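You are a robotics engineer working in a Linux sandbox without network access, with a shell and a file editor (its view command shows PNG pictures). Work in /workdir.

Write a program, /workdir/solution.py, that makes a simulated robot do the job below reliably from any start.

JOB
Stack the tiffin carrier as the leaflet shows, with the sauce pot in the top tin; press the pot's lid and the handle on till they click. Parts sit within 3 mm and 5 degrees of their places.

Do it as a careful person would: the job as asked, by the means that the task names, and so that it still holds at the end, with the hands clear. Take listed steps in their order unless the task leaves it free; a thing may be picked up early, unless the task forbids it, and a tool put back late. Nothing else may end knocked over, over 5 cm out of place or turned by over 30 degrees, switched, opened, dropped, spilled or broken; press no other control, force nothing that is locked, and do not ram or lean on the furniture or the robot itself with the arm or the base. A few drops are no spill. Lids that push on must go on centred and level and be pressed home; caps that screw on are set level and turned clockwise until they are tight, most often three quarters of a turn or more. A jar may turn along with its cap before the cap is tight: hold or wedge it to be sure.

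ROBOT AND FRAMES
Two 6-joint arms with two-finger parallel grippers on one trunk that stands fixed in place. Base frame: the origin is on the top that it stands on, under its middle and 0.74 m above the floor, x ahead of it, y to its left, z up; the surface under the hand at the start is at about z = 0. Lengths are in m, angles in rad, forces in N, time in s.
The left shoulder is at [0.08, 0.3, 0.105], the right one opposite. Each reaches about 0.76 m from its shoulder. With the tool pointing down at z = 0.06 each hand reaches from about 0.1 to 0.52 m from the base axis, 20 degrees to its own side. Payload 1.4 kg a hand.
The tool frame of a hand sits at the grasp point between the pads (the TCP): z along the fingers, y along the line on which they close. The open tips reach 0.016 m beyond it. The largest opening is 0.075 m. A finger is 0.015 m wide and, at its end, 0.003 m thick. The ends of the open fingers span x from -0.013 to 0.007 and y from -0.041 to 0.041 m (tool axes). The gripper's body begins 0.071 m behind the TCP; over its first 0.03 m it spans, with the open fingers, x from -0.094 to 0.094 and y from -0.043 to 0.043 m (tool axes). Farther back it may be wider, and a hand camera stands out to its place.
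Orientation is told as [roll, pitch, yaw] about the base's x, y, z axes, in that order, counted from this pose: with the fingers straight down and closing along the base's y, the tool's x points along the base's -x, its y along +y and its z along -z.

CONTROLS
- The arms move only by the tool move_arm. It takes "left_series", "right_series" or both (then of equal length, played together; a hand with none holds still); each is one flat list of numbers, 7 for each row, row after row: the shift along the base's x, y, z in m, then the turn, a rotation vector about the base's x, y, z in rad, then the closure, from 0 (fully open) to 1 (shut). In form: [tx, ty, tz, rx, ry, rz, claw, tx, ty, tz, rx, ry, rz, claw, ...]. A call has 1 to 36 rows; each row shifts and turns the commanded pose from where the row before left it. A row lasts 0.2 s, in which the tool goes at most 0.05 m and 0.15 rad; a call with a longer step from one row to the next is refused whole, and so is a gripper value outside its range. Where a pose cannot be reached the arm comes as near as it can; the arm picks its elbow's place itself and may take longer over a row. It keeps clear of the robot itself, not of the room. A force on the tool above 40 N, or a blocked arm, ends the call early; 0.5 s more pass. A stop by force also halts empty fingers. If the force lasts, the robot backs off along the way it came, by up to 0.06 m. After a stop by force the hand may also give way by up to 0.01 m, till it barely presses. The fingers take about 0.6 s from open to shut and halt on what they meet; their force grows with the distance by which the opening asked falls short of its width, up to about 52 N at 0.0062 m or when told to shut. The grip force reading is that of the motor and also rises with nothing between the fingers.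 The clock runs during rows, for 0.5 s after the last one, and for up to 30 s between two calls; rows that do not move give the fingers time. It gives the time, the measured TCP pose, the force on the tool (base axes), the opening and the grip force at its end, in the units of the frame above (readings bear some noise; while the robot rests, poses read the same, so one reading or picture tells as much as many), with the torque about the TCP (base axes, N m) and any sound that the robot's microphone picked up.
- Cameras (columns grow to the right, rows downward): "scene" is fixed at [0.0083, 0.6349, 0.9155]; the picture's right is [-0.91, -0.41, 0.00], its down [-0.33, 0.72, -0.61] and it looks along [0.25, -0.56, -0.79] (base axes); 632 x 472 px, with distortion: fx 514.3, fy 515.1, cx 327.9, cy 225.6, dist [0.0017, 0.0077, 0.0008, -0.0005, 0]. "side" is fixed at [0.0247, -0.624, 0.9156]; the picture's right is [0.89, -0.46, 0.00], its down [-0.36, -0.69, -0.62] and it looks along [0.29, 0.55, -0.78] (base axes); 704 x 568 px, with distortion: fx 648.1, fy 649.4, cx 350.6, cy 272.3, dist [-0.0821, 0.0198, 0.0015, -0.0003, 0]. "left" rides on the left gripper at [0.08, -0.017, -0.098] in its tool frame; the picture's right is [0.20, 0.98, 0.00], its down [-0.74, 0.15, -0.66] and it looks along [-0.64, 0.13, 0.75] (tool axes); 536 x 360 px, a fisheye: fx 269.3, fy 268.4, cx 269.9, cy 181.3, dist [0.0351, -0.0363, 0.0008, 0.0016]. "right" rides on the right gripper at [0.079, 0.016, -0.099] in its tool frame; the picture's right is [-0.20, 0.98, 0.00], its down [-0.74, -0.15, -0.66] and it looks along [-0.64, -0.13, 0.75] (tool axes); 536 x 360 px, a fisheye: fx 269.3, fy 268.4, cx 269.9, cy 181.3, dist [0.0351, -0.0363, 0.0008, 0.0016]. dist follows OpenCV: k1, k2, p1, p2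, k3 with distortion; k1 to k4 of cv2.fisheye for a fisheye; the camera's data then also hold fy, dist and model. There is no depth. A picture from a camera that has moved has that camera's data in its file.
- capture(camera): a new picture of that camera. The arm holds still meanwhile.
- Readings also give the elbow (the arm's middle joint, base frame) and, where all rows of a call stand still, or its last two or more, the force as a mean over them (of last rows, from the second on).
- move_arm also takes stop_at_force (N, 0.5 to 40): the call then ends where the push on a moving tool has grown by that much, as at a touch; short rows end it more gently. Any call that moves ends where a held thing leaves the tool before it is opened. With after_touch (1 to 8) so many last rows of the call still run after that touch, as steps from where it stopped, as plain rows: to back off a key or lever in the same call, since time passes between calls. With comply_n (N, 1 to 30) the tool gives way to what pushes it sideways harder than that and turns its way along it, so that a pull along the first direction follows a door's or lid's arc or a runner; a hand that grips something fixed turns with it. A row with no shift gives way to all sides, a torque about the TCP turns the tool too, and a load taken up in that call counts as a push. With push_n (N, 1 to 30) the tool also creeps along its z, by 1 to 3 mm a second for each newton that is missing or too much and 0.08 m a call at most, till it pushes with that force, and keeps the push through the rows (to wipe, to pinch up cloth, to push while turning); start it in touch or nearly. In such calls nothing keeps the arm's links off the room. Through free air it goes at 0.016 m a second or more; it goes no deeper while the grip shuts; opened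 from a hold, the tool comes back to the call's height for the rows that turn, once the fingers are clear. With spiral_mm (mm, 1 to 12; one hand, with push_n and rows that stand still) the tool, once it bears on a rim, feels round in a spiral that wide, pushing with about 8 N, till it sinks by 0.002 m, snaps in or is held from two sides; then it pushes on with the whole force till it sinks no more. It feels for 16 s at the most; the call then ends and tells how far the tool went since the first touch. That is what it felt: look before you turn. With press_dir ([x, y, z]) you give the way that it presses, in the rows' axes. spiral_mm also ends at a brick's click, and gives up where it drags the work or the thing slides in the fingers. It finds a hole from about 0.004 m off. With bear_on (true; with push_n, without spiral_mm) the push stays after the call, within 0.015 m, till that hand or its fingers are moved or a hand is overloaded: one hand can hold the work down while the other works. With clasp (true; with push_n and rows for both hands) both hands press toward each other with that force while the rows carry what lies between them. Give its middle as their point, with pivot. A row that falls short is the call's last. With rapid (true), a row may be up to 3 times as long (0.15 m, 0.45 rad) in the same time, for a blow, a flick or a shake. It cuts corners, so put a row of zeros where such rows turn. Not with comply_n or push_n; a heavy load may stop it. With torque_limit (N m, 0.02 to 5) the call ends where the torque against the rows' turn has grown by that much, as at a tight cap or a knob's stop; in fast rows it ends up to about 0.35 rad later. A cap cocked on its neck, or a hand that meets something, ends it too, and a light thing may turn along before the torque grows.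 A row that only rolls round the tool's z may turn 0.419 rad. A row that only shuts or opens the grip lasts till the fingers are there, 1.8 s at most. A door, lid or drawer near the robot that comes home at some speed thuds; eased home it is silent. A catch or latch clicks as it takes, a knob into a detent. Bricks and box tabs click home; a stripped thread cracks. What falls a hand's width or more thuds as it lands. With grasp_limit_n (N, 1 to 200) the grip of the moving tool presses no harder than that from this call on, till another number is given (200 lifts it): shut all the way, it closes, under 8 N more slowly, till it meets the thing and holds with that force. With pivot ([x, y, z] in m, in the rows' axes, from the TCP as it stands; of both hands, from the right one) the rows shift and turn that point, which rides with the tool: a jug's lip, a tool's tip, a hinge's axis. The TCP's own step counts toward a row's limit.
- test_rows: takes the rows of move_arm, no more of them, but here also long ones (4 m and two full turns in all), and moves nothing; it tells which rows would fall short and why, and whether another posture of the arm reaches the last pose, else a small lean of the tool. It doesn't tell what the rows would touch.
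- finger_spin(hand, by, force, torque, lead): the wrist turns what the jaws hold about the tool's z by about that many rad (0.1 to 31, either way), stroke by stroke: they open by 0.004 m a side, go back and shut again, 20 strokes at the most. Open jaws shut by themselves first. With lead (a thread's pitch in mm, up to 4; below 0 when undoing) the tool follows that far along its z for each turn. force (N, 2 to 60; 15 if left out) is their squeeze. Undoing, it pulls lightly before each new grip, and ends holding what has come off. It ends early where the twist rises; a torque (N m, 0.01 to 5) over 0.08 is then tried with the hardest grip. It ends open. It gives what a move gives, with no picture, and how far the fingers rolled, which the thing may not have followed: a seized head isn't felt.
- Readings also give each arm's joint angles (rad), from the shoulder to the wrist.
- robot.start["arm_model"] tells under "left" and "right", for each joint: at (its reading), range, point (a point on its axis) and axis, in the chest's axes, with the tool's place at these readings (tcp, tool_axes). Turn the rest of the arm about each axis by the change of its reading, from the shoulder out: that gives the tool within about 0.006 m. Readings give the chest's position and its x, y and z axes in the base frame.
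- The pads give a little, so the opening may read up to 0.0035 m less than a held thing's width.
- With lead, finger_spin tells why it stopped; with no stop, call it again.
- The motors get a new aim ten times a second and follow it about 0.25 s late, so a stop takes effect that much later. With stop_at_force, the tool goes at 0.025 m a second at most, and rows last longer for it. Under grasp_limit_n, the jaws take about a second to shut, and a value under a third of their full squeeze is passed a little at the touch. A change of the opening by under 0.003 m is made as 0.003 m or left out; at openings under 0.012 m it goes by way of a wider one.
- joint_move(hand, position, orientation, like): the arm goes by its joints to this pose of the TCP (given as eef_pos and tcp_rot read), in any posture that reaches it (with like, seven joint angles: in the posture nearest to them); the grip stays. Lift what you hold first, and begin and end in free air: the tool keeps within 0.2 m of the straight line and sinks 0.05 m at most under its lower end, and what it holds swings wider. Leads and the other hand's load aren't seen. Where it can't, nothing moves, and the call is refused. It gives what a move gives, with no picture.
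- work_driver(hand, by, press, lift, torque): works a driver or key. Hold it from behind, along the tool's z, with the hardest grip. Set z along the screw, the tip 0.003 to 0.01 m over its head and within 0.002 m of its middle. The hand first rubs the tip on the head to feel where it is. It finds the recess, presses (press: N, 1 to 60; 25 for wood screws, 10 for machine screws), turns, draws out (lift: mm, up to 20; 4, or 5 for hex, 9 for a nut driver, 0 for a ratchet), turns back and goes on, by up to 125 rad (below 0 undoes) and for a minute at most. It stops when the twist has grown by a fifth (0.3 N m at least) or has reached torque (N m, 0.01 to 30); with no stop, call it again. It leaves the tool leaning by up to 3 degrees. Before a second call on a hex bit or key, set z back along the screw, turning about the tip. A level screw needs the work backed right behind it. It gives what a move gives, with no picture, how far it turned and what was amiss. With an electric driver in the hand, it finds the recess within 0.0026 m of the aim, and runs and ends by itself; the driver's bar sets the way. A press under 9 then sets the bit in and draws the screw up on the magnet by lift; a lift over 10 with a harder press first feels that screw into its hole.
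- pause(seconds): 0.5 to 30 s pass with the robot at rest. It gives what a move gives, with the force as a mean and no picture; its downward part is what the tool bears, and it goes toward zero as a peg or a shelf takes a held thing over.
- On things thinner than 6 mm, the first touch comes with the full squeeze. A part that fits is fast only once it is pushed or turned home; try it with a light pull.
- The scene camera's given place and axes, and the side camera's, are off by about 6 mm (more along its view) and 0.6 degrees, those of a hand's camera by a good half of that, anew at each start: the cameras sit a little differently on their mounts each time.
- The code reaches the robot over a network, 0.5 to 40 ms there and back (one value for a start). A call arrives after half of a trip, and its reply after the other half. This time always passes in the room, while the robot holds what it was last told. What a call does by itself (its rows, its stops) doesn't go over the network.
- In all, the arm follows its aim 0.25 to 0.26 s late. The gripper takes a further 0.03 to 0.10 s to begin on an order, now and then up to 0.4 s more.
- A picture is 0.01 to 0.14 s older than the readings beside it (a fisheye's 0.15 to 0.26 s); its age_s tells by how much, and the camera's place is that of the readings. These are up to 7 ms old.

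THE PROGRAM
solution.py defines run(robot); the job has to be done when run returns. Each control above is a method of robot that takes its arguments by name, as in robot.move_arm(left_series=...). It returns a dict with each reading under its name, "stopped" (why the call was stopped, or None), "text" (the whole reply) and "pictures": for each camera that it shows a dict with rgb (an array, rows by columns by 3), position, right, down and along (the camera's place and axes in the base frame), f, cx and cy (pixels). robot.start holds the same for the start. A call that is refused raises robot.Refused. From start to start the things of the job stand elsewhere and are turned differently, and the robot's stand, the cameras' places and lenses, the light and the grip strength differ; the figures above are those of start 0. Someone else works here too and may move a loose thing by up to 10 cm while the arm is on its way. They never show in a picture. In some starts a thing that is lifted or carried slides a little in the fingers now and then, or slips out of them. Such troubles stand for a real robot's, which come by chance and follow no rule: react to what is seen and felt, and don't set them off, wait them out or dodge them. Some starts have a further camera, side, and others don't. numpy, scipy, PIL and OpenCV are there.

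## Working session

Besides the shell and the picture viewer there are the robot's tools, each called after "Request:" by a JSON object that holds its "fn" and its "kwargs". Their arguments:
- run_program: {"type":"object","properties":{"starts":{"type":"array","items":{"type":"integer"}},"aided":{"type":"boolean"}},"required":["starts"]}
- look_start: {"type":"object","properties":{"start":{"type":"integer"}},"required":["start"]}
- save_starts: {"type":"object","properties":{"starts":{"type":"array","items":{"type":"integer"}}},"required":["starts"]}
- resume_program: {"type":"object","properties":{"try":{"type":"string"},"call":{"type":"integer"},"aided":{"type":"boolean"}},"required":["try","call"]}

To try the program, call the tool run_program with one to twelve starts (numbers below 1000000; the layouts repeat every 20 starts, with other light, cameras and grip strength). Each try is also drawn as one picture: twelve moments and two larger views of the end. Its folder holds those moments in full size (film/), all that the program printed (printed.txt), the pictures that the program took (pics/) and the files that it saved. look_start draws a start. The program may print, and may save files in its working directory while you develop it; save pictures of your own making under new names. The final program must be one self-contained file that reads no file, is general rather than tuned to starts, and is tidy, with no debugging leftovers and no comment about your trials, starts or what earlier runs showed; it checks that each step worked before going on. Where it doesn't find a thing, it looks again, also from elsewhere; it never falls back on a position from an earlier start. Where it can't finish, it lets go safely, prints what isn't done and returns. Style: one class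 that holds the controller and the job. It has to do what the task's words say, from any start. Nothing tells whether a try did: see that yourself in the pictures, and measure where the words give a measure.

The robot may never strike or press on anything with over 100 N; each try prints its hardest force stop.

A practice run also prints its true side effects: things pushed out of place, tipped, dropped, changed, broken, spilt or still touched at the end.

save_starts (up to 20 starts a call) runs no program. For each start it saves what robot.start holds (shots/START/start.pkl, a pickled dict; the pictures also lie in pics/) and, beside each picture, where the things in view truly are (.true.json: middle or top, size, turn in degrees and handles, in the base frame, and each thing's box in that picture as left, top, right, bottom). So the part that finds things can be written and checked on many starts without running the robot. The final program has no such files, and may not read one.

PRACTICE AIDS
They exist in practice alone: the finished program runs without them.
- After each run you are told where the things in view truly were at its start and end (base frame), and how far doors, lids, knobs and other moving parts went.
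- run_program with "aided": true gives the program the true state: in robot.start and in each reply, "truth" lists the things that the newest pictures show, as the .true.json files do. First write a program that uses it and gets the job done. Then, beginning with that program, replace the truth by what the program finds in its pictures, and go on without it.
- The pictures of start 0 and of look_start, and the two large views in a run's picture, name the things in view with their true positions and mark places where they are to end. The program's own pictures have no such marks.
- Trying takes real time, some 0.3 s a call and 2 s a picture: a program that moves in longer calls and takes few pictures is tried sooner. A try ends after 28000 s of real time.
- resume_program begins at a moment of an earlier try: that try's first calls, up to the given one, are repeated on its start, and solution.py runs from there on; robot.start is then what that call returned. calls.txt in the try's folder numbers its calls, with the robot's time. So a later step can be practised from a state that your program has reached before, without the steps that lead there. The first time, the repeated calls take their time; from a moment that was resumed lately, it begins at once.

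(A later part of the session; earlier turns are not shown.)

Request:
{"fn": "run_program", "kwargs": {"starts": [4014,6000,6001,6002,6003,6004,6005,6006,6007,6008,6009,6010]}}

```text
start 4014: the program ran to its end; ended at 1428 s after 994 calls; force stops 0; side effects: none; picture: runs/034_start4014/film.png
truly, at the start (base frame, m): green tiffin tin middle [0.505, -0.409, 0.031], turned 57.0 degrees; yellow tiffin tin middle [0.249, 0.218, 0.031], turned 44.0 degrees; blue tiffin tin middle [0.235, -0.11, 0.031], turned 49.0 degrees; pink tiffin tin middle [0.486, 0.332, 0.031], turned 126.0 degrees; white sauce pot middle [0.334, 0.389, 0.022], turned -172.0 degrees; cream tiffin cover middle [0.47, 0.165, 0.022], turned -90.0 degrees; red pot lid middle [0.351, -0.423, 0.015], turned -16.0 degrees; tiffin handle middle [0.413, -0.182, 0.019], turned -56.0 degrees; tiffin frame middle [0.405, 0.0, 0.113], turned -90.0 degrees; grey drying board middle [0.385, 0.0, 0.004], turned -90.0 degrees; label feeder middle [0.321, -0.65, 0.038], turned -90.0 degrees; delivery label middle [0.295, -0.65, 0.075], turned -90.0 degrees; tiffin carrier leaflet middle [0.637, 0.0, 0.133], turned -90.0 degrees
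truly, at the end (base frame, m): green tiffin tin middle [0.406, 0.0, 0.035], turned 91.0 degrees; yellow tiffin tin middle [0.406, -0.001, 0.076], turned 91.0 degrees; blue tiffin tin middle [0.405, 0.0, 0.117], turned 92.0 degrees; pink tiffin tin middle [0.404, -0.001, 0.158], turned 91.0 degrees; white sauce pot middle [0.405, -0.001, 0.155], turned 152.0 degrees; cream tiffin cover middle [0.406, -0.001, 0.19], turned -110.0 degrees; red pot lid middle [0.405, -0.001, 0.166], turned 144.0 degrees; tiffin handle middle [0.405, 0.0, 0.234], turned 91.0 degrees; delivery label middle [0.295, -0.65, 0.075], turned -90.0 degrees; tiffin frame middle [0.405, 0.0, 0.113], turned -89.0 degrees; grey drying board middle [0.385, 0.0, 0.004], turned -90.0 degrees; label feeder middle [0.321, -0.65, 0.038], turned -90.0 degrees; prawn dumpling pack middle [0.125, -0.665, 0.02], turned -87.0 degrees
truly, parts that move: brown carton left top flap turns from 90 (shut) to 0 (open) degrees: 0 at the start, 0 to 0 on the way, 0 at the end
The tiffin carrier is stacked and closed.

start 6000: the program ran to its end; ended at 1175 s after 739 calls; force stops 0; side effects: none; picture: runs/034_start6000/film.png
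truly, at the start (base frame, m): green tiffin tin middle [0.45, -0.392, 0.031], turned 4.0 degrees; yellow tiffin tin middle [0.196, 0.04, 0.031], turned 124.0 degrees; blue tiffin tin middle [0.214, -0.206, 0.031], turned 107.0 degrees; pink tiffin tin middle [0.494, 0.386, 0.03], turned -26.0 degrees; white sauce pot middle [0.314, 0.426, 0.02], turned 136.0 degrees; cream tiffin cover middle [0.42, 0.165, 0.022], turned -90.0 degrees; red pot lid middle [0.405, -0.259, 0.016], turned 136.0 degrees; tiffin handle middle [0.403, -0.16, 0.037], turned 0.0 degrees; tiffin frame middle [0.355, 0.0, 0.113], turned -90.0 degrees; grey drying board middle [0.335, 0.0, 0.004], turned -90.0 degrees; tiffin carrier leaflet middle [0.587, 0.0, 0.133], turned -90.0 degrees; label feeder middle [0.271, -0.65, 0.038], turned -90.0 degrees; delivery label middle [0.245, -0.65, 0.075], turned -90.0 degrees
truly, at the end (base frame, m): green tiffin tin middle [0.356, 0.001, 0.035], turned 90.0 degrees; yellow tiffin tin middle [0.356, 0.001, 0.076], turned 90.0 degrees; blue tiffin tin middle [0.356, 0.001, 0.117], turned -90.0 degrees; pink tiffin tin middle [0.355, 0.001, 0.158], turned -90.0 degrees; white sauce pot middle [0.356, 0.001, 0.155], turned -16.0 degrees; cream tiffin cover middle [0.356, 0.0, 0.19], turned -109.0 degrees; red pot lid middle [0.356, 0.001, 0.166], turned -164.0 degrees; tiffin handle middle [0.355, 0.0, 0.234], turned 90.0 degrees; tiffin frame middle [0.355, 0.0, 0.113], turned -90.0 degrees; grey drying board middle [0.335, 0.0, 0.004], turned -90.0 degrees; delivery label middle [0.245, -0.65, 0.075], turned -90.0 degrees; label feeder middle [0.271, -0.65, 0.038], turned -90.0 degrees; prawn dumpling pack middle [0.075, -0.665, 0.02], turned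 -87.0 degrees
The tiffin carrier is stacked and closed.

start 6001: the program ran to its end; ended at 1249 s after 805 calls; force stops 0; side effects: none; picture: runs/034_start6001/film.png
truly, at the start (base frame, m): green tiffin tin middle [0.352, -0.288, 0.031], turned 81.0 degrees; yellow tiffin tin middle [0.252, 0.303, 0.031], turned 58.0 degrees; blue tiffin tin middle [0.24, 0.084, 0.031], turned -1.0 degrees; pink tiffin tin middle [0.508, 0.47, 0.031], turned -147.0 degrees; white sauce pot middle [0.351, 0.516, 0.022], turned 63.0 degrees; cream tiffin cover middle [0.47, 0.265, 0.022], turned -90.0 degrees; red pot lid middle [0.321, -0.161, 0.016], turned -176.0 degrees; tiffin handle middle [0.359, -0.07, 0.019], turned -33.0 degrees; tiffin frame middle [0.405, 0.1, 0.113], turned -90.0 degrees; grey drying board middle [0.385, 0.1, 0.004], turned -90.0 degrees; label feeder middle [0.321, -0.55, 0.038], turned -90.0 degrees; delivery label middle [0.295, -0.55, 0.075], turned -90.0 degrees; tiffin carrier leaflet middle [0.641, 0.028, 0.133], turned -91.0 degrees; prawn dumpling pack middle [0.125, -0.565, 0.02], turned -87.0 degrees
truly, at the end (base frame, m): green tiffin tin middle [0.407, 0.1, 0.035], turned 90.0 degrees; yellow tiffin tin middle [0.407, 0.099, 0.076], turned -90.0 degrees; blue tiffin tin middle [0.406, 0.099, 0.117], turned -90.0 degrees; pink tiffin tin middle [0.406, 0.1, 0.158], turned 90.0 degrees; white sauce pot middle [0.408, 0.099, 0.155], turned -7.0 degrees; cream tiffin cover middle [0.407, 0.099, 0.19], turned -119.0 degrees; tiffin handle middle [0.405, 0.1, 0.234], turned 90.0 degrees; delivery label middle [0.295, -0.55, 0.075], turned -90.0 degrees; label feeder middle [0.321, -0.55, 0.038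], turned -90.0 degrees; tiffin frame middle [0.405, 0.1, 0.113], turned -90.0 degrees; grey drying board middle [0.385, 0.1, 0.004], turned -90.0 degrees; prawn dumpling pack middle [0.125, -0.565, 0.02], turned -87.0 degrees; chicken dumpling pack middle [0.025, -0.565, 0.02], turned -87.0 degrees
The tiffin carrier is stacked and closed.

start 6002: the program ran to its end; ended at 1168 s after 761 calls; force stops 0; side effects: none; picture: runs/034_start6002/film.png
truly, at the start (base frame, m): green tiffin tin middle [0.534, -0.379, 0.031], turned -179.0 degrees; yellow tiffin tin middle [0.244, 0.064, 0.031], turned 98.0 degrees; blue tiffin tin middle [0.234, -0.11, 0.031], turned 167.0 degrees; pink tiffin tin middle [0.409, 0.354, 0.031], turned 2.0 degrees; white sauce pot middle [0.36, 0.244, 0.022], turned -32.0 degrees; cream tiffin cover middle [0.47, 0.165, 0.022], turned -90.0 degrees; red pot lid middle [0.345, -0.286, 0.016], turned -118.0 degrees; tiffin handle middle [0.453, -0.16, 0.037], turned 0.0 degrees; tiffin frame middle [0.405, 0.0, 0.113], turned -90.0 degrees; grey drying board middle [0.385, 0.0, 0.004], turned -90.0 degrees; label feeder middle [0.321, -0.65, 0.038], turned -90.0 degrees; delivery label middle [0.295, -0.65, 0.075], turned -90.0 degrees; tiffin carrier leaflet middle [0.637, 0.0, 0.133], turned -90.0 degrees
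truly, at the end (base frame, m): green tiffin tin middle [0.405, 0.001, 0.035], turned -90.0 degrees; yellow tiffin tin middle [0.405, 0.001, 0.076], turned 90.0 degrees; blue tiffin tin middle [0.405, 0.0, 0.117], turned 90.0 degrees; pink tiffin tin middle [0.405, -0.001, 0.158], turned -90.0 degrees; white sauce pot middle [0.404, -0.002, 0.155], turned -39.0 degrees; cream tiffin cover middle [0.405, 0.0, 0.19], turned -110.0 degrees; red pot lid middle [0.404, -0.002, 0.166], turned -108.0 degrees; tiffin handle middle [0.405, 0.0, 0.234], turned 90.0 degrees; delivery label middle [0.295, -0.65, 0.075], turned -90.0 degrees; tiffin frame middle [0.405, 0.0, 0.113], turned -90.0 degrees; grey drying board middle [0.385, 0.0, 0.004], turned -90.0 degrees; label feeder middle [0.321, -0.65, 0.038], turned -90.0 degrees; prawn dumpling pack middle [0.125, -0.665, 0.02], turned -87.0 degrees
The tiffin carrier is stacked and closed.

start 6003: the program ran to its end; ended at 1422 s after 894 calls; force stops 0; side effects: none; picture: runs/034_start6003/film.png
truly, at the start (base frame, m): green tiffin tin middle [0.505, -0.291, 0.031], turned -145.0 degrees; yellow tiffin tin middle [0.213, 0.218, 0.029], turned 76.0 degrees; blue tiffin tin middle [0.235, 0.016, 0.031], turned 176.0 degrees; pink tiffin tin middle [0.449, 0.455, 0.031], turned 29.0 degrees; white sauce pot middle [0.312, 0.352, 0.022], turned 28.0 degrees; cream tiffin cover middle [0.47, 0.265, 0.022], turned -90.0 degrees; red pot lid middle [0.338, -0.248, 0.016], turned -47.0 degrees; tiffin handle middle [0.432, -0.053, 0.019], turned -126.0 degrees; tiffin frame middle [0.405, 0.1, 0.113], turned -90.0 degrees; grey drying board middle [0.385, 0.1, 0.004], turned -90.0 degrees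; label feeder middle [0.321, -0.55, 0.038], turned -90.0 degrees; delivery label middle [0.295, -0.55, 0.075], turned -90.0 degrees; tiffin carrier leaflet middle [0.637, 0.1, 0.133], turned -90.0 degrees; prawn dumpling pack middle [0.125, -0.565, 0.02], turned -87.0 degrees
truly, at the end (base frame, m): green tiffin tin middle [0.407, 0.1, 0.035], turned -90.0 degrees; yellow tiffin tin middle [0.407, 0.099, 0.076], turned 90.0 degrees; blue tiffin tin middle [0.406, 0.099, 0.117], turned -91.0 degrees; pink tiffin tin middle [0.406, 0.099, 0.158], turned -90.0 degrees; white sauce pot middle [0.407, 0.098, 0.155], turned 8.0 degrees; cream tiffin cover middle [0.407, 0.099, 0.19], turned -118.0 degrees; red pot lid middle [0.407, 0.098, 0.166], turned -7.0 degrees; tiffin handle middle [0.406, 0.1, 0.234], turned 90.0 degrees; delivery label middle [0.295, -0.55, 0.075], turned -90.0 degrees; label feeder middle [0.321, -0.55, 0.038], turned -90.0 degrees; tiffin frame middle [0.406, 0.1, 0.113], turned -90.0 degrees; grey drying board middle [0.385, 0.1, 0.004], turned -90.0 degrees; prawn dumpling pack middle [0.125, -0.565, 0.02], turned -87.0 degrees; chicken dumpling pack middle [0.025, -0.565, 0.02], turned -87.0 degrees
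truly, parts that move: brown carton left top flap turns from 90 (shut) to 0 (open) degrees: 0 at the start, 0 to 0 on the way, 0 at the end
Setback: the fingers missed the handle part.
The tiffin carrier is stacked and closed.

start 6004: the program ran to its end; ended at 1214 s after 768 calls; force stops 0; side effects: none; picture: runs/034_start6004/film.png
truly, at the start (base frame, m): green tiffin tin middle [0.552, -0.273, 0.029], turned -8.0 degrees; yellow tiffin tin middle [0.202, 0.294, 0.028], turned -119.0 degrees; blue tiffin tin middle [0.249, -0.113, 0.031], turned -168.0 degrees; pink tiffin tin middle [0.342, 0.499, 0.031], turned 37.0 degrees; white sauce pot middle [0.338, 0.363, 0.022], turned -58.0 degrees; cream tiffin cover middle [0.47, 0.265, 0.022], turned -90.0 degrees; red pot lid middle [0.321, -0.259, 0.016], turned -55.0 degrees; tiffin handle middle [0.453, -0.06, 0.037], turned 0.0 degrees; tiffin frame middle [0.405, 0.1, 0.113], turned -90.0 degrees; grey drying board middle [0.385, 0.1, 0.004], turned -90.0 degrees; label feeder middle [0.321, -0.55, 0.038], turned -90.0 degrees; delivery label middle [0.295, -0.55, 0.075], turned -90.0 degrees; tiffin carrier leaflet middle [0.637, 0.1, 0.133], turned -90.0 degrees; prawn dumpling pack middle [0.125, -0.565, 0.02], turned -87.0 degrees
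truly, at the end (base frame, m): green tiffin tin middle [0.405, 0.1, 0.035], turned 90.0 degrees; yellow tiffin tin middle [0.405, 0.099, 0.076], turned 91.0 degrees; blue tiffin tin middle [0.404, 0.099, 0.117], turned -90.0 degrees; pink tiffin tin middle [0.404, 0.1, 0.158], turned -90.0 degrees; white sauce pot middle [0.405, 0.099, 0.155], turned -89.0 degrees; cream tiffin cover middle [0.405, 0.099, 0.19], turned -110.0 degrees; tiffin handle middle [0.405, 0.1, 0.234], turned -89.0 degrees; delivery label middle [0.295, -0.55, 0.075], turned -90.0 degrees; label feeder middle [0.321, -0.55, 0.038], turned -90.0 degrees; tiffin frame middle [0.405, 0.1, 0.113], turned -90.0 degrees; grey drying board middle [0.385, 0.1, 0.004], turned -90.0 degrees; prawn dumpling pack middle [0.125, -0.565, 0.02], turned -87.0 degrees; chicken dumpling pack middle [0.025, -0.565, 0.02], turned -87.0 degrees
The tiffin carrier is stacked and closed.

start 6005: the program ran to its end; ended at 1284 s after 820 calls; force stops 0; side effects: none; picture: runs/034_start6005/film.png
truly, at the start (base frame, m): green tiffin tin middle [0.501, -0.319, 0.031], turned -31.0 degrees; yellow tiffin tin middle [0.263, 0.19, 0.031], turned -39.0 degrees; blue tiffin tin middle [0.221, -0.17, 0.029], turned 139.0 degrees; pink tiffin tin middle [0.505, 0.427, 0.03], turned 47.0 degrees; white sauce pot middle [0.317, 0.397, 0.022], turned -36.0 degrees; cream tiffin cover middle [0.47, 0.165, 0.022], turned -90.0 degrees; red pot lid middle [0.336, -0.375, 0.016], turned -164.0 degrees; tiffin handle middle [0.453, -0.16, 0.037], turned 0.0 degrees; tiffin frame middle [0.405, 0.0, 0.113], turned -90.0 degrees; grey drying board middle [0.385, 0.0, 0.004], turned -90.0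 degrees; label feeder middle [0.321, -0.65, 0.038], turned -90.0 degrees; delivery label middle [0.295, -0.65, 0.075], turned -90.0 degrees; tiffin carrier leaflet middle [0.637, 0.0, 0.133], turned -90.0 degrees
truly, at the end (base frame, m): green tiffin tin middle [0.405, 0.001, 0.035], turned 90.0 degrees; yellow tiffin tin middle [0.406, 0.001, 0.076], turned -90.0 degrees; blue tiffin tin middle [0.406, 0.001, 0.117], turned 90.0 degrees; pink tiffin tin middle [0.406, -0.001, 0.158], turned -90.0 degrees; white sauce pot middle [0.405, 0.0, 0.155], turned -75.0 degrees; cream tiffin cover middle [0.406, 0.0, 0.19], turned -110.0 degrees; red pot lid middle [0.405, 0.0, 0.166], turned -134.0 degrees; tiffin handle middle [0.405, 0.0, 0.234], turned 90.0 degrees; delivery label middle [0.295, -0.65, 0.075], turned -90.0 degrees; tiffin frame middle [0.405, 0.0, 0.113], turned -90.0 degrees; grey drying board middle [0.385, 0.0, 0.004], turned -90.0 degrees; label feeder middle [0.321, -0.65, 0.038], turned -90.0 degrees; prawn dumpling pack middle [0.125, -0.665, 0.02], turned -87.0 degrees
The tiffin carrier is stacked and closed.

start 6006: the program ran to its end; ended at 1476 s after 969 calls; force stops 0; side effects: none; picture: runs/034_start6006/film.png
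truly, at the start (base frame, m): green tiffin tin middle [0.555, -0.246, 0.029], turned 86.0 degrees; yellow tiffin tin middle [0.233, 0.283, 0.031], turned -175.0 degrees; blue tiffin tin middle [0.215, -0.006, 0.029], turned 86.0 degrees; pink tiffin tin middle [0.473, 0.508, 0.031], turned 179.0 degrees; white sauce pot middle [0.494, 0.374, 0.022], turned 140.0 degrees; cream tiffin cover middle [0.47, 0.265, 0.022], turned -90.0 degrees; red pot lid middle [0.402, -0.235, 0.016], turned -58.0 degrees; tiffin handle middle [0.403, -0.108, 0.019], turned -72.0 degrees; tiffin frame middle [0.405, 0.1, 0.113], turned -90.0 degrees; grey drying board middle [0.385, 0.1, 0.004], turned -90.0 degrees; label feeder middle [0.321, -0.55, 0.038], turned -90.0 degrees; delivery label middle [0.295, -0.55, 0.075], turned -90.0 degrees; tiffin carrier leaflet middle [0.637, 0.1, 0.133], turned -90.0 degrees; prawn dumpling pack middle [0.125, -0.565, 0.02], turned -87.0 degrees
truly, at the end (base frame, m): green tiffin tin middle [0.406, 0.099, 0.035], turned 90.0 degrees; yellow tiffin tin middle [0.405, 0.099, 0.076], turned 90.0 degrees; blue tiffin tin middle [0.405, 0.099, 0.117], turned 90.0 degrees; pink tiffin tin middle [0.405, 0.099, 0.158], turned 90.0 degrees; white sauce pot middle [0.406, 0.099, 0.155], turned 120.0 degrees; cream tiffin cover middle [0.405, 0.098, 0.19], turned -120.0 degrees; red pot lid middle [0.406, 0.099, 0.166], turned -68.0 degrees; tiffin handle middle [0.405, 0.1, 0.234], turned 90.0 degrees; delivery label middle [0.295, -0.55, 0.075], turned -90.0 degrees; tiffin frame middle [0.405, 0.1, 0.113], turned -90.0 degrees; grey drying board middle [0.385, 0.1, 0.004], turned -90.0 degrees; label feeder middle [0.321, -0.55, 0.038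], turned -90.0 degrees; prawn dumpling pack middle [0.125, -0.565, 0.02], turned -87.0 degrees; chicken dumpling pack middle [0.025, -0.565, 0.02], turned -87.0 degrees
truly, parts that move: brown carton left top flap turns from 90 (shut) to 0 (open) degrees: 0 at the start, 0 to 0 on the way, 0 at the end; brown carton left wall turns from 90 (shut) to 0 (open) degrees: 2 at the start, 2 to 2 on the way, 2 at the end
Setback: the green part is not where it was.
The tiffin carrier is stacked and closed.

start 6007: the program ran to its end; ended at 1269 s after 804 calls; force stops 0; side effects: none; picture: runs/034_start6007/film.png
truly, at the start (base frame, m): green tiffin tin middle [0.526, -0.255, 0.031], turned -161.0 degrees; yellow tiffin tin middle [0.263, 0.319, 0.031], turned 110.0 degrees; blue tiffin tin middle [0.218, -0.119, 0.029], turned -66.0 degrees; pink tiffin tin middle [0.488, 0.441, 0.031], turned 150.0 degrees; white sauce pot middle [0.33, 0.485, 0.022], turned -103.0 degrees; cream tiffin cover middle [0.47, 0.265, 0.022], turned -90.0 degrees; red pot lid middle [0.338, -0.288, 0.016], turned 25.0 degrees; tiffin handle middle [0.453, -0.06, 0.037], turned 0.0 degrees; tiffin frame middle [0.405, 0.1, 0.113], turned -90.0 degrees; grey drying board middle [0.385, 0.1, 0.004], turned -90.0 degrees; label feeder middle [0.321, -0.55, 0.038], turned -90.0 degrees; delivery label middle [0.295, -0.55, 0.075], turned -90.0 degrees; tiffin carrier leaflet middle [0.644, 0.099, 0.133], turned -90.0 degrees; prawn dumpling pack middle [0.125, -0.565, 0.02], turned -87.0 degrees
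truly, at the end (base frame, m): green tiffin tin middle [0.405, 0.101, 0.035], turned -90.0 degrees; yellow tiffin tin middle [0.405, 0.1, 0.076], turned 90.0 degrees; blue tiffin tin middle [0.405, 0.101, 0.117], turned -90.0 degrees; pink tiffin tin middle [0.405, 0.1, 0.158], turned 90.0 degrees; white sauce pot middle [0.406, 0.1, 0.155], turned 169.0 degrees; cream tiffin cover middle [0.405, 0.1, 0.19], turned -108.0 degrees; red pot lid middle [0.406, 0.1, 0.166], turned 96.0 degrees; tiffin handle middle [0.405, 0.1, 0.234], turned -90.0 degrees; delivery label middle [0.295, -0.55, 0.075], turned -90.0 degrees; label feeder middle [0.321, -0.55, 0.038], turned -90.0 degrees; tiffin frame middle [0.405, 0.1, 0.113], turned -90.0 degrees; grey drying board middle [0.385, 0.1, 0.004], turned -90.0 degrees; prawn dumpling pack middle [0.125, -0.565, 0.02], turned -87.0 degrees; chicken dumpling pack middle [0.025, -0.565, 0.02], turned -87.0 degrees
Setback: the pot part is not where it was.
The tiffin carrier is stacked and closed.

start 6008: the program ran to its end; ended at 1252 s after 789 calls; force stops 0; side effects: none; picture: runs/034_start6008/film.png
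truly, at the start (base frame, m): green tiffin tin middle [0.452, -0.335, 0.031], turned 88.0 degrees; yellow tiffin tin middle [0.205, 0.19, 0.031], turned 97.0 degrees; blue tiffin tin middle [0.219, -0.094, 0.031], turned 81.0 degrees; pink tiffin tin middle [0.439, 0.459, 0.031], turned -119.0 degrees; white sauce pot middle [0.263, 0.428, 0.022], turned -141.0 degrees; cream tiffin cover middle [0.42, 0.215, 0.022], turned -90.0 degrees; red pot lid middle [0.281, -0.341, 0.016], turned -54.0 degrees; tiffin handle middle [0.395, -0.161, 0.019], turned -80.0 degrees; tiffin frame middle [0.355, 0.05, 0.113], turned -90.0 degrees; grey drying board middle [0.335, 0.05, 0.004], turned -90.0 degrees; tiffin carrier leaflet middle [0.587, 0.05, 0.133], turned -90.0 degrees; label feeder middle [0.271, -0.6, 0.038], turned -90.0 degrees; delivery label middle [0.245, -0.6, 0.075], turned -90.0 degrees
truly, at the end (base frame, m): green tiffin tin middle [0.355, 0.051, 0.035], turned 90.0 degrees; yellow tiffin tin middle [0.355, 0.051, 0.076], turned 90.0 degrees; blue tiffin tin middle [0.355, 0.05, 0.117], turned 90.0 degrees; pink tiffin tin middle [0.356, 0.05, 0.158], turned 90.0 degrees; white sauce pot middle [0.356, 0.049, 0.155], turned 160.0 degrees; cream tiffin cover middle [0.357, 0.049, 0.19], turned -118.0 degrees; red pot lid middle [0.356, 0.049, 0.166], turned 54.0 degrees; tiffin handle middle [0.355, 0.05, 0.234], turned 90.0 degrees; delivery label middle [0.245, -0.6, 0.075], turned -90.0 degrees; tiffin frame middle [0.355, 0.05, 0.113], turned -90.0 degrees; label feeder middle [0.271, -0.6, 0.038], turned -90.0 degrees; grey drying board middle [0.335, 0.05, 0.004], turned -90.0 degrees; prawn dumpling pack middle [0.075, -0.615, 0.02],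 turned -87.0 degrees; chicken dumpling pack middle [-0.025, -0.615, 0.02], turned -87.0 degrees
The tiffin carrier is stacked and closed.

start 6009: the program ran to its end; ended at 1308 s after 844 calls; force stops 0; side effects: none; picture: runs/034_start6009/film.png
truly, at the start (base frame, m): green tiffin tin middle [0.439, -0.364, 0.031], turned 175.0 degrees; yellow tiffin tin middle [0.21, 0.206, 0.028], turned -97.0 degrees; blue tiffin tin middle [0.235, -0.01, 0.031], turned 112.0 degrees; pink tiffin tin middle [0.512, 0.308, 0.031], turned 17.0 degrees; white sauce pot middle [0.335, 0.392, 0.022], turned -74.0 degrees; cream tiffin cover middle [0.47, 0.165, 0.022], turned -90.0 degrees; red pot lid middle [0.311, -0.336, 0.016], turned -89.0 degrees; tiffin handle middle [0.324, -0.22, 0.019], turned -71.0 degrees; tiffin frame middle [0.405, 0.0, 0.113], turned -90.0 degrees; grey drying board middle [0.385, 0.0, 0.004], turned -90.0 degrees; label feeder middle [0.321, -0.65, 0.038], turned -90.0 degrees; delivery label middle [0.295, -0.65, 0.075], turned -90.0 degrees; tiffin carrier leaflet middle [0.637, 0.0, 0.133], turned -90.0 degrees
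truly, at the end (base frame, m): green tiffin tin middle [0.406, 0.001, 0.035], turned -91.0 degrees; yellow tiffin tin middle [0.406, 0.001, 0.076], turned -91.0 degrees; blue tiffin tin middle [0.405, 0.0, 0.117], turned 89.0 degrees; pink tiffin tin middle [0.405, -0.001, 0.158], turned -91.0 degrees; white sauce pot middle [0.405, -0.001, 0.155], turned -126.0 degrees; cream tiffin cover middle [0.406, -0.002, 0.19], turned -112.0 degrees; red pot lid middle [0.405, -0.001, 0.166], turned 8.0 degrees; tiffin handle middle [0.405, 0.0, 0.234], turned 89.0 degrees; delivery label middle [0.295, -0.65, 0.075], turned -90.0 degrees; tiffin frame middle [0.405, 0.0, 0.113], turned -91.0 degrees; grey drying board middle [0.385, 0.0, 0.004], turned -90.0 degrees; label feeder middle [0.321, -0.65, 0.038], turned -90.0 degrees; prawn dumpling pack middle [0.125, -0.665, 0.02], turned -87.0 degrees
Setback: the lid part is not where it was.
The tiffin carrier is stacked and closed.

start 6010: the program ran to its end; ended at 1261 s after 789 calls; force stops 0; side effects: none; picture: runs/034_start6010/film.png
truly, at the start (base frame, m): green tiffin tin middle [0.442, -0.238, 0.031], turned 93.0 degrees; yellow tiffin tin middle [0.267, 0.267, 0.031], turned -23.0 degrees; blue tiffin tin middle [0.225, -0.151, 0.03], turned 24.0 degrees; pink tiffin tin middle [0.499, 0.452, 0.031], turned -123.0 degrees; white sauce pot middle [0.335, 0.4, 0.022], turned -90.0 degrees; cream tiffin cover middle [0.451, 0.261, 0.022], turned 91.0 degrees; red pot lid middle [0.553, -0.212, 0.013], turned -41.0 degrees; tiffin handle middle [0.453, -0.11, 0.037], turned 0.0 degrees; tiffin frame middle [0.405, 0.05, 0.113], turned -90.0 degrees; grey drying board middle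 [0.385, 0.05, 0.004], turned -90.0 degrees; label feeder middle [0.321, -0.6, 0.038], turned -90.0 degrees; delivery label middle [0.295, -0.6, 0.075], turned -90.0 degrees; tiffin carrier leaflet middle [0.637, 0.05, 0.133], turned -90.0 degrees; prawn dumpling pack middle [0.125, -0.615, 0.02], turned -87.0 degrees
truly, at the end (base frame, m): green tiffin tin middle [0.406, 0.051, 0.035], turned 90.0 degrees; yellow tiffin tin middle [0.406, 0.05, 0.076], turned -90.0 degrees; blue tiffin tin middle [0.405, 0.05, 0.117], turned 90.0 degrees; pink tiffin tin middle [0.406, 0.05, 0.158], turned 90.0 degrees; white sauce pot middle [0.406, 0.051, 0.155], turned -129.0 degrees; cream tiffin cover middle [0.407, 0.05, 0.19], turned 61.0 degrees; red pot lid middle [0.406, 0.051, 0.166], turned 9.0 degrees; tiffin handle middle [0.405, 0.05, 0.234], turned -90.0 degrees; delivery label middle [0.295, -0.6, 0.075], turned -90.0 degrees; label feeder middle [0.321, -0.6, 0.038], turned -90.0 degrees; tiffin frame middle [0.405, 0.05, 0.113], turned -90.0 degrees; grey drying board middle [0.385, 0.05, 0.004], turned -90.0 degrees; prawn dumpling pack middle [0.125, -0.615, 0.02], turned -87.0 degrees; chicken dumpling pack middle [0.025, -0.615, 0.02], turned -87.0 degrees
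Setback: the green part is not where it was.
The tiffin carrier is stacked and closed.
```

```bash
cd /workdir; cmp solution.py final_b.py && echo same; for d in runs/034_*; do echo "$d: $(grep -ciE 'left the tool|thud|blocked|force' $d/calls.txt) $(ls $d | tr '\n' ' ')"; done; head -3 runs/034_start6003/calls.txt; cut -d' ' -f4- runs/034_start6003/calls.txt | sort | uniq -c | sort -rn | head
```

```text
same
runs/034_start4014: 0 calls.txt film film.png pics printed.txt solution.py 
runs/034_start6000: 0 calls.txt film film.png pics printed.txt solution.py 
runs/034_start6001: 0 calls.txt film film.png pics printed.txt solution.py 
runs/034_start6002: 0 calls.txt film film.png pics printed.txt solution.py 
runs/034_start6003: 0 calls.txt film film.png pics printed.txt solution.py 
runs/034_start6004: 0 calls.txt film film.png pics printed.txt solution.py 
runs/034_start6005: 0 calls.txt film film.png pics printed.txt solution.py 
runs/034_start6006: 0 calls.txt film film.png pics printed.txt solution.py 
runs/034_start6007: 0 calls.txt film film.png pics printed.txt solution.py 
runs/034_start6008: 0 calls.txt film film.png pics printed.txt solution.py 
runs/034_start6009: 0 calls.txt film film.png pics printed.txt solution.py 
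runs/034_start6010: 0 calls.txt film film.png pics printed.txt solution.py 
1 6.2 s move_arm
2 7.2 s pause
3 13.5 s move_arm
    408 pause
    322 move_arm
    164 capture
```

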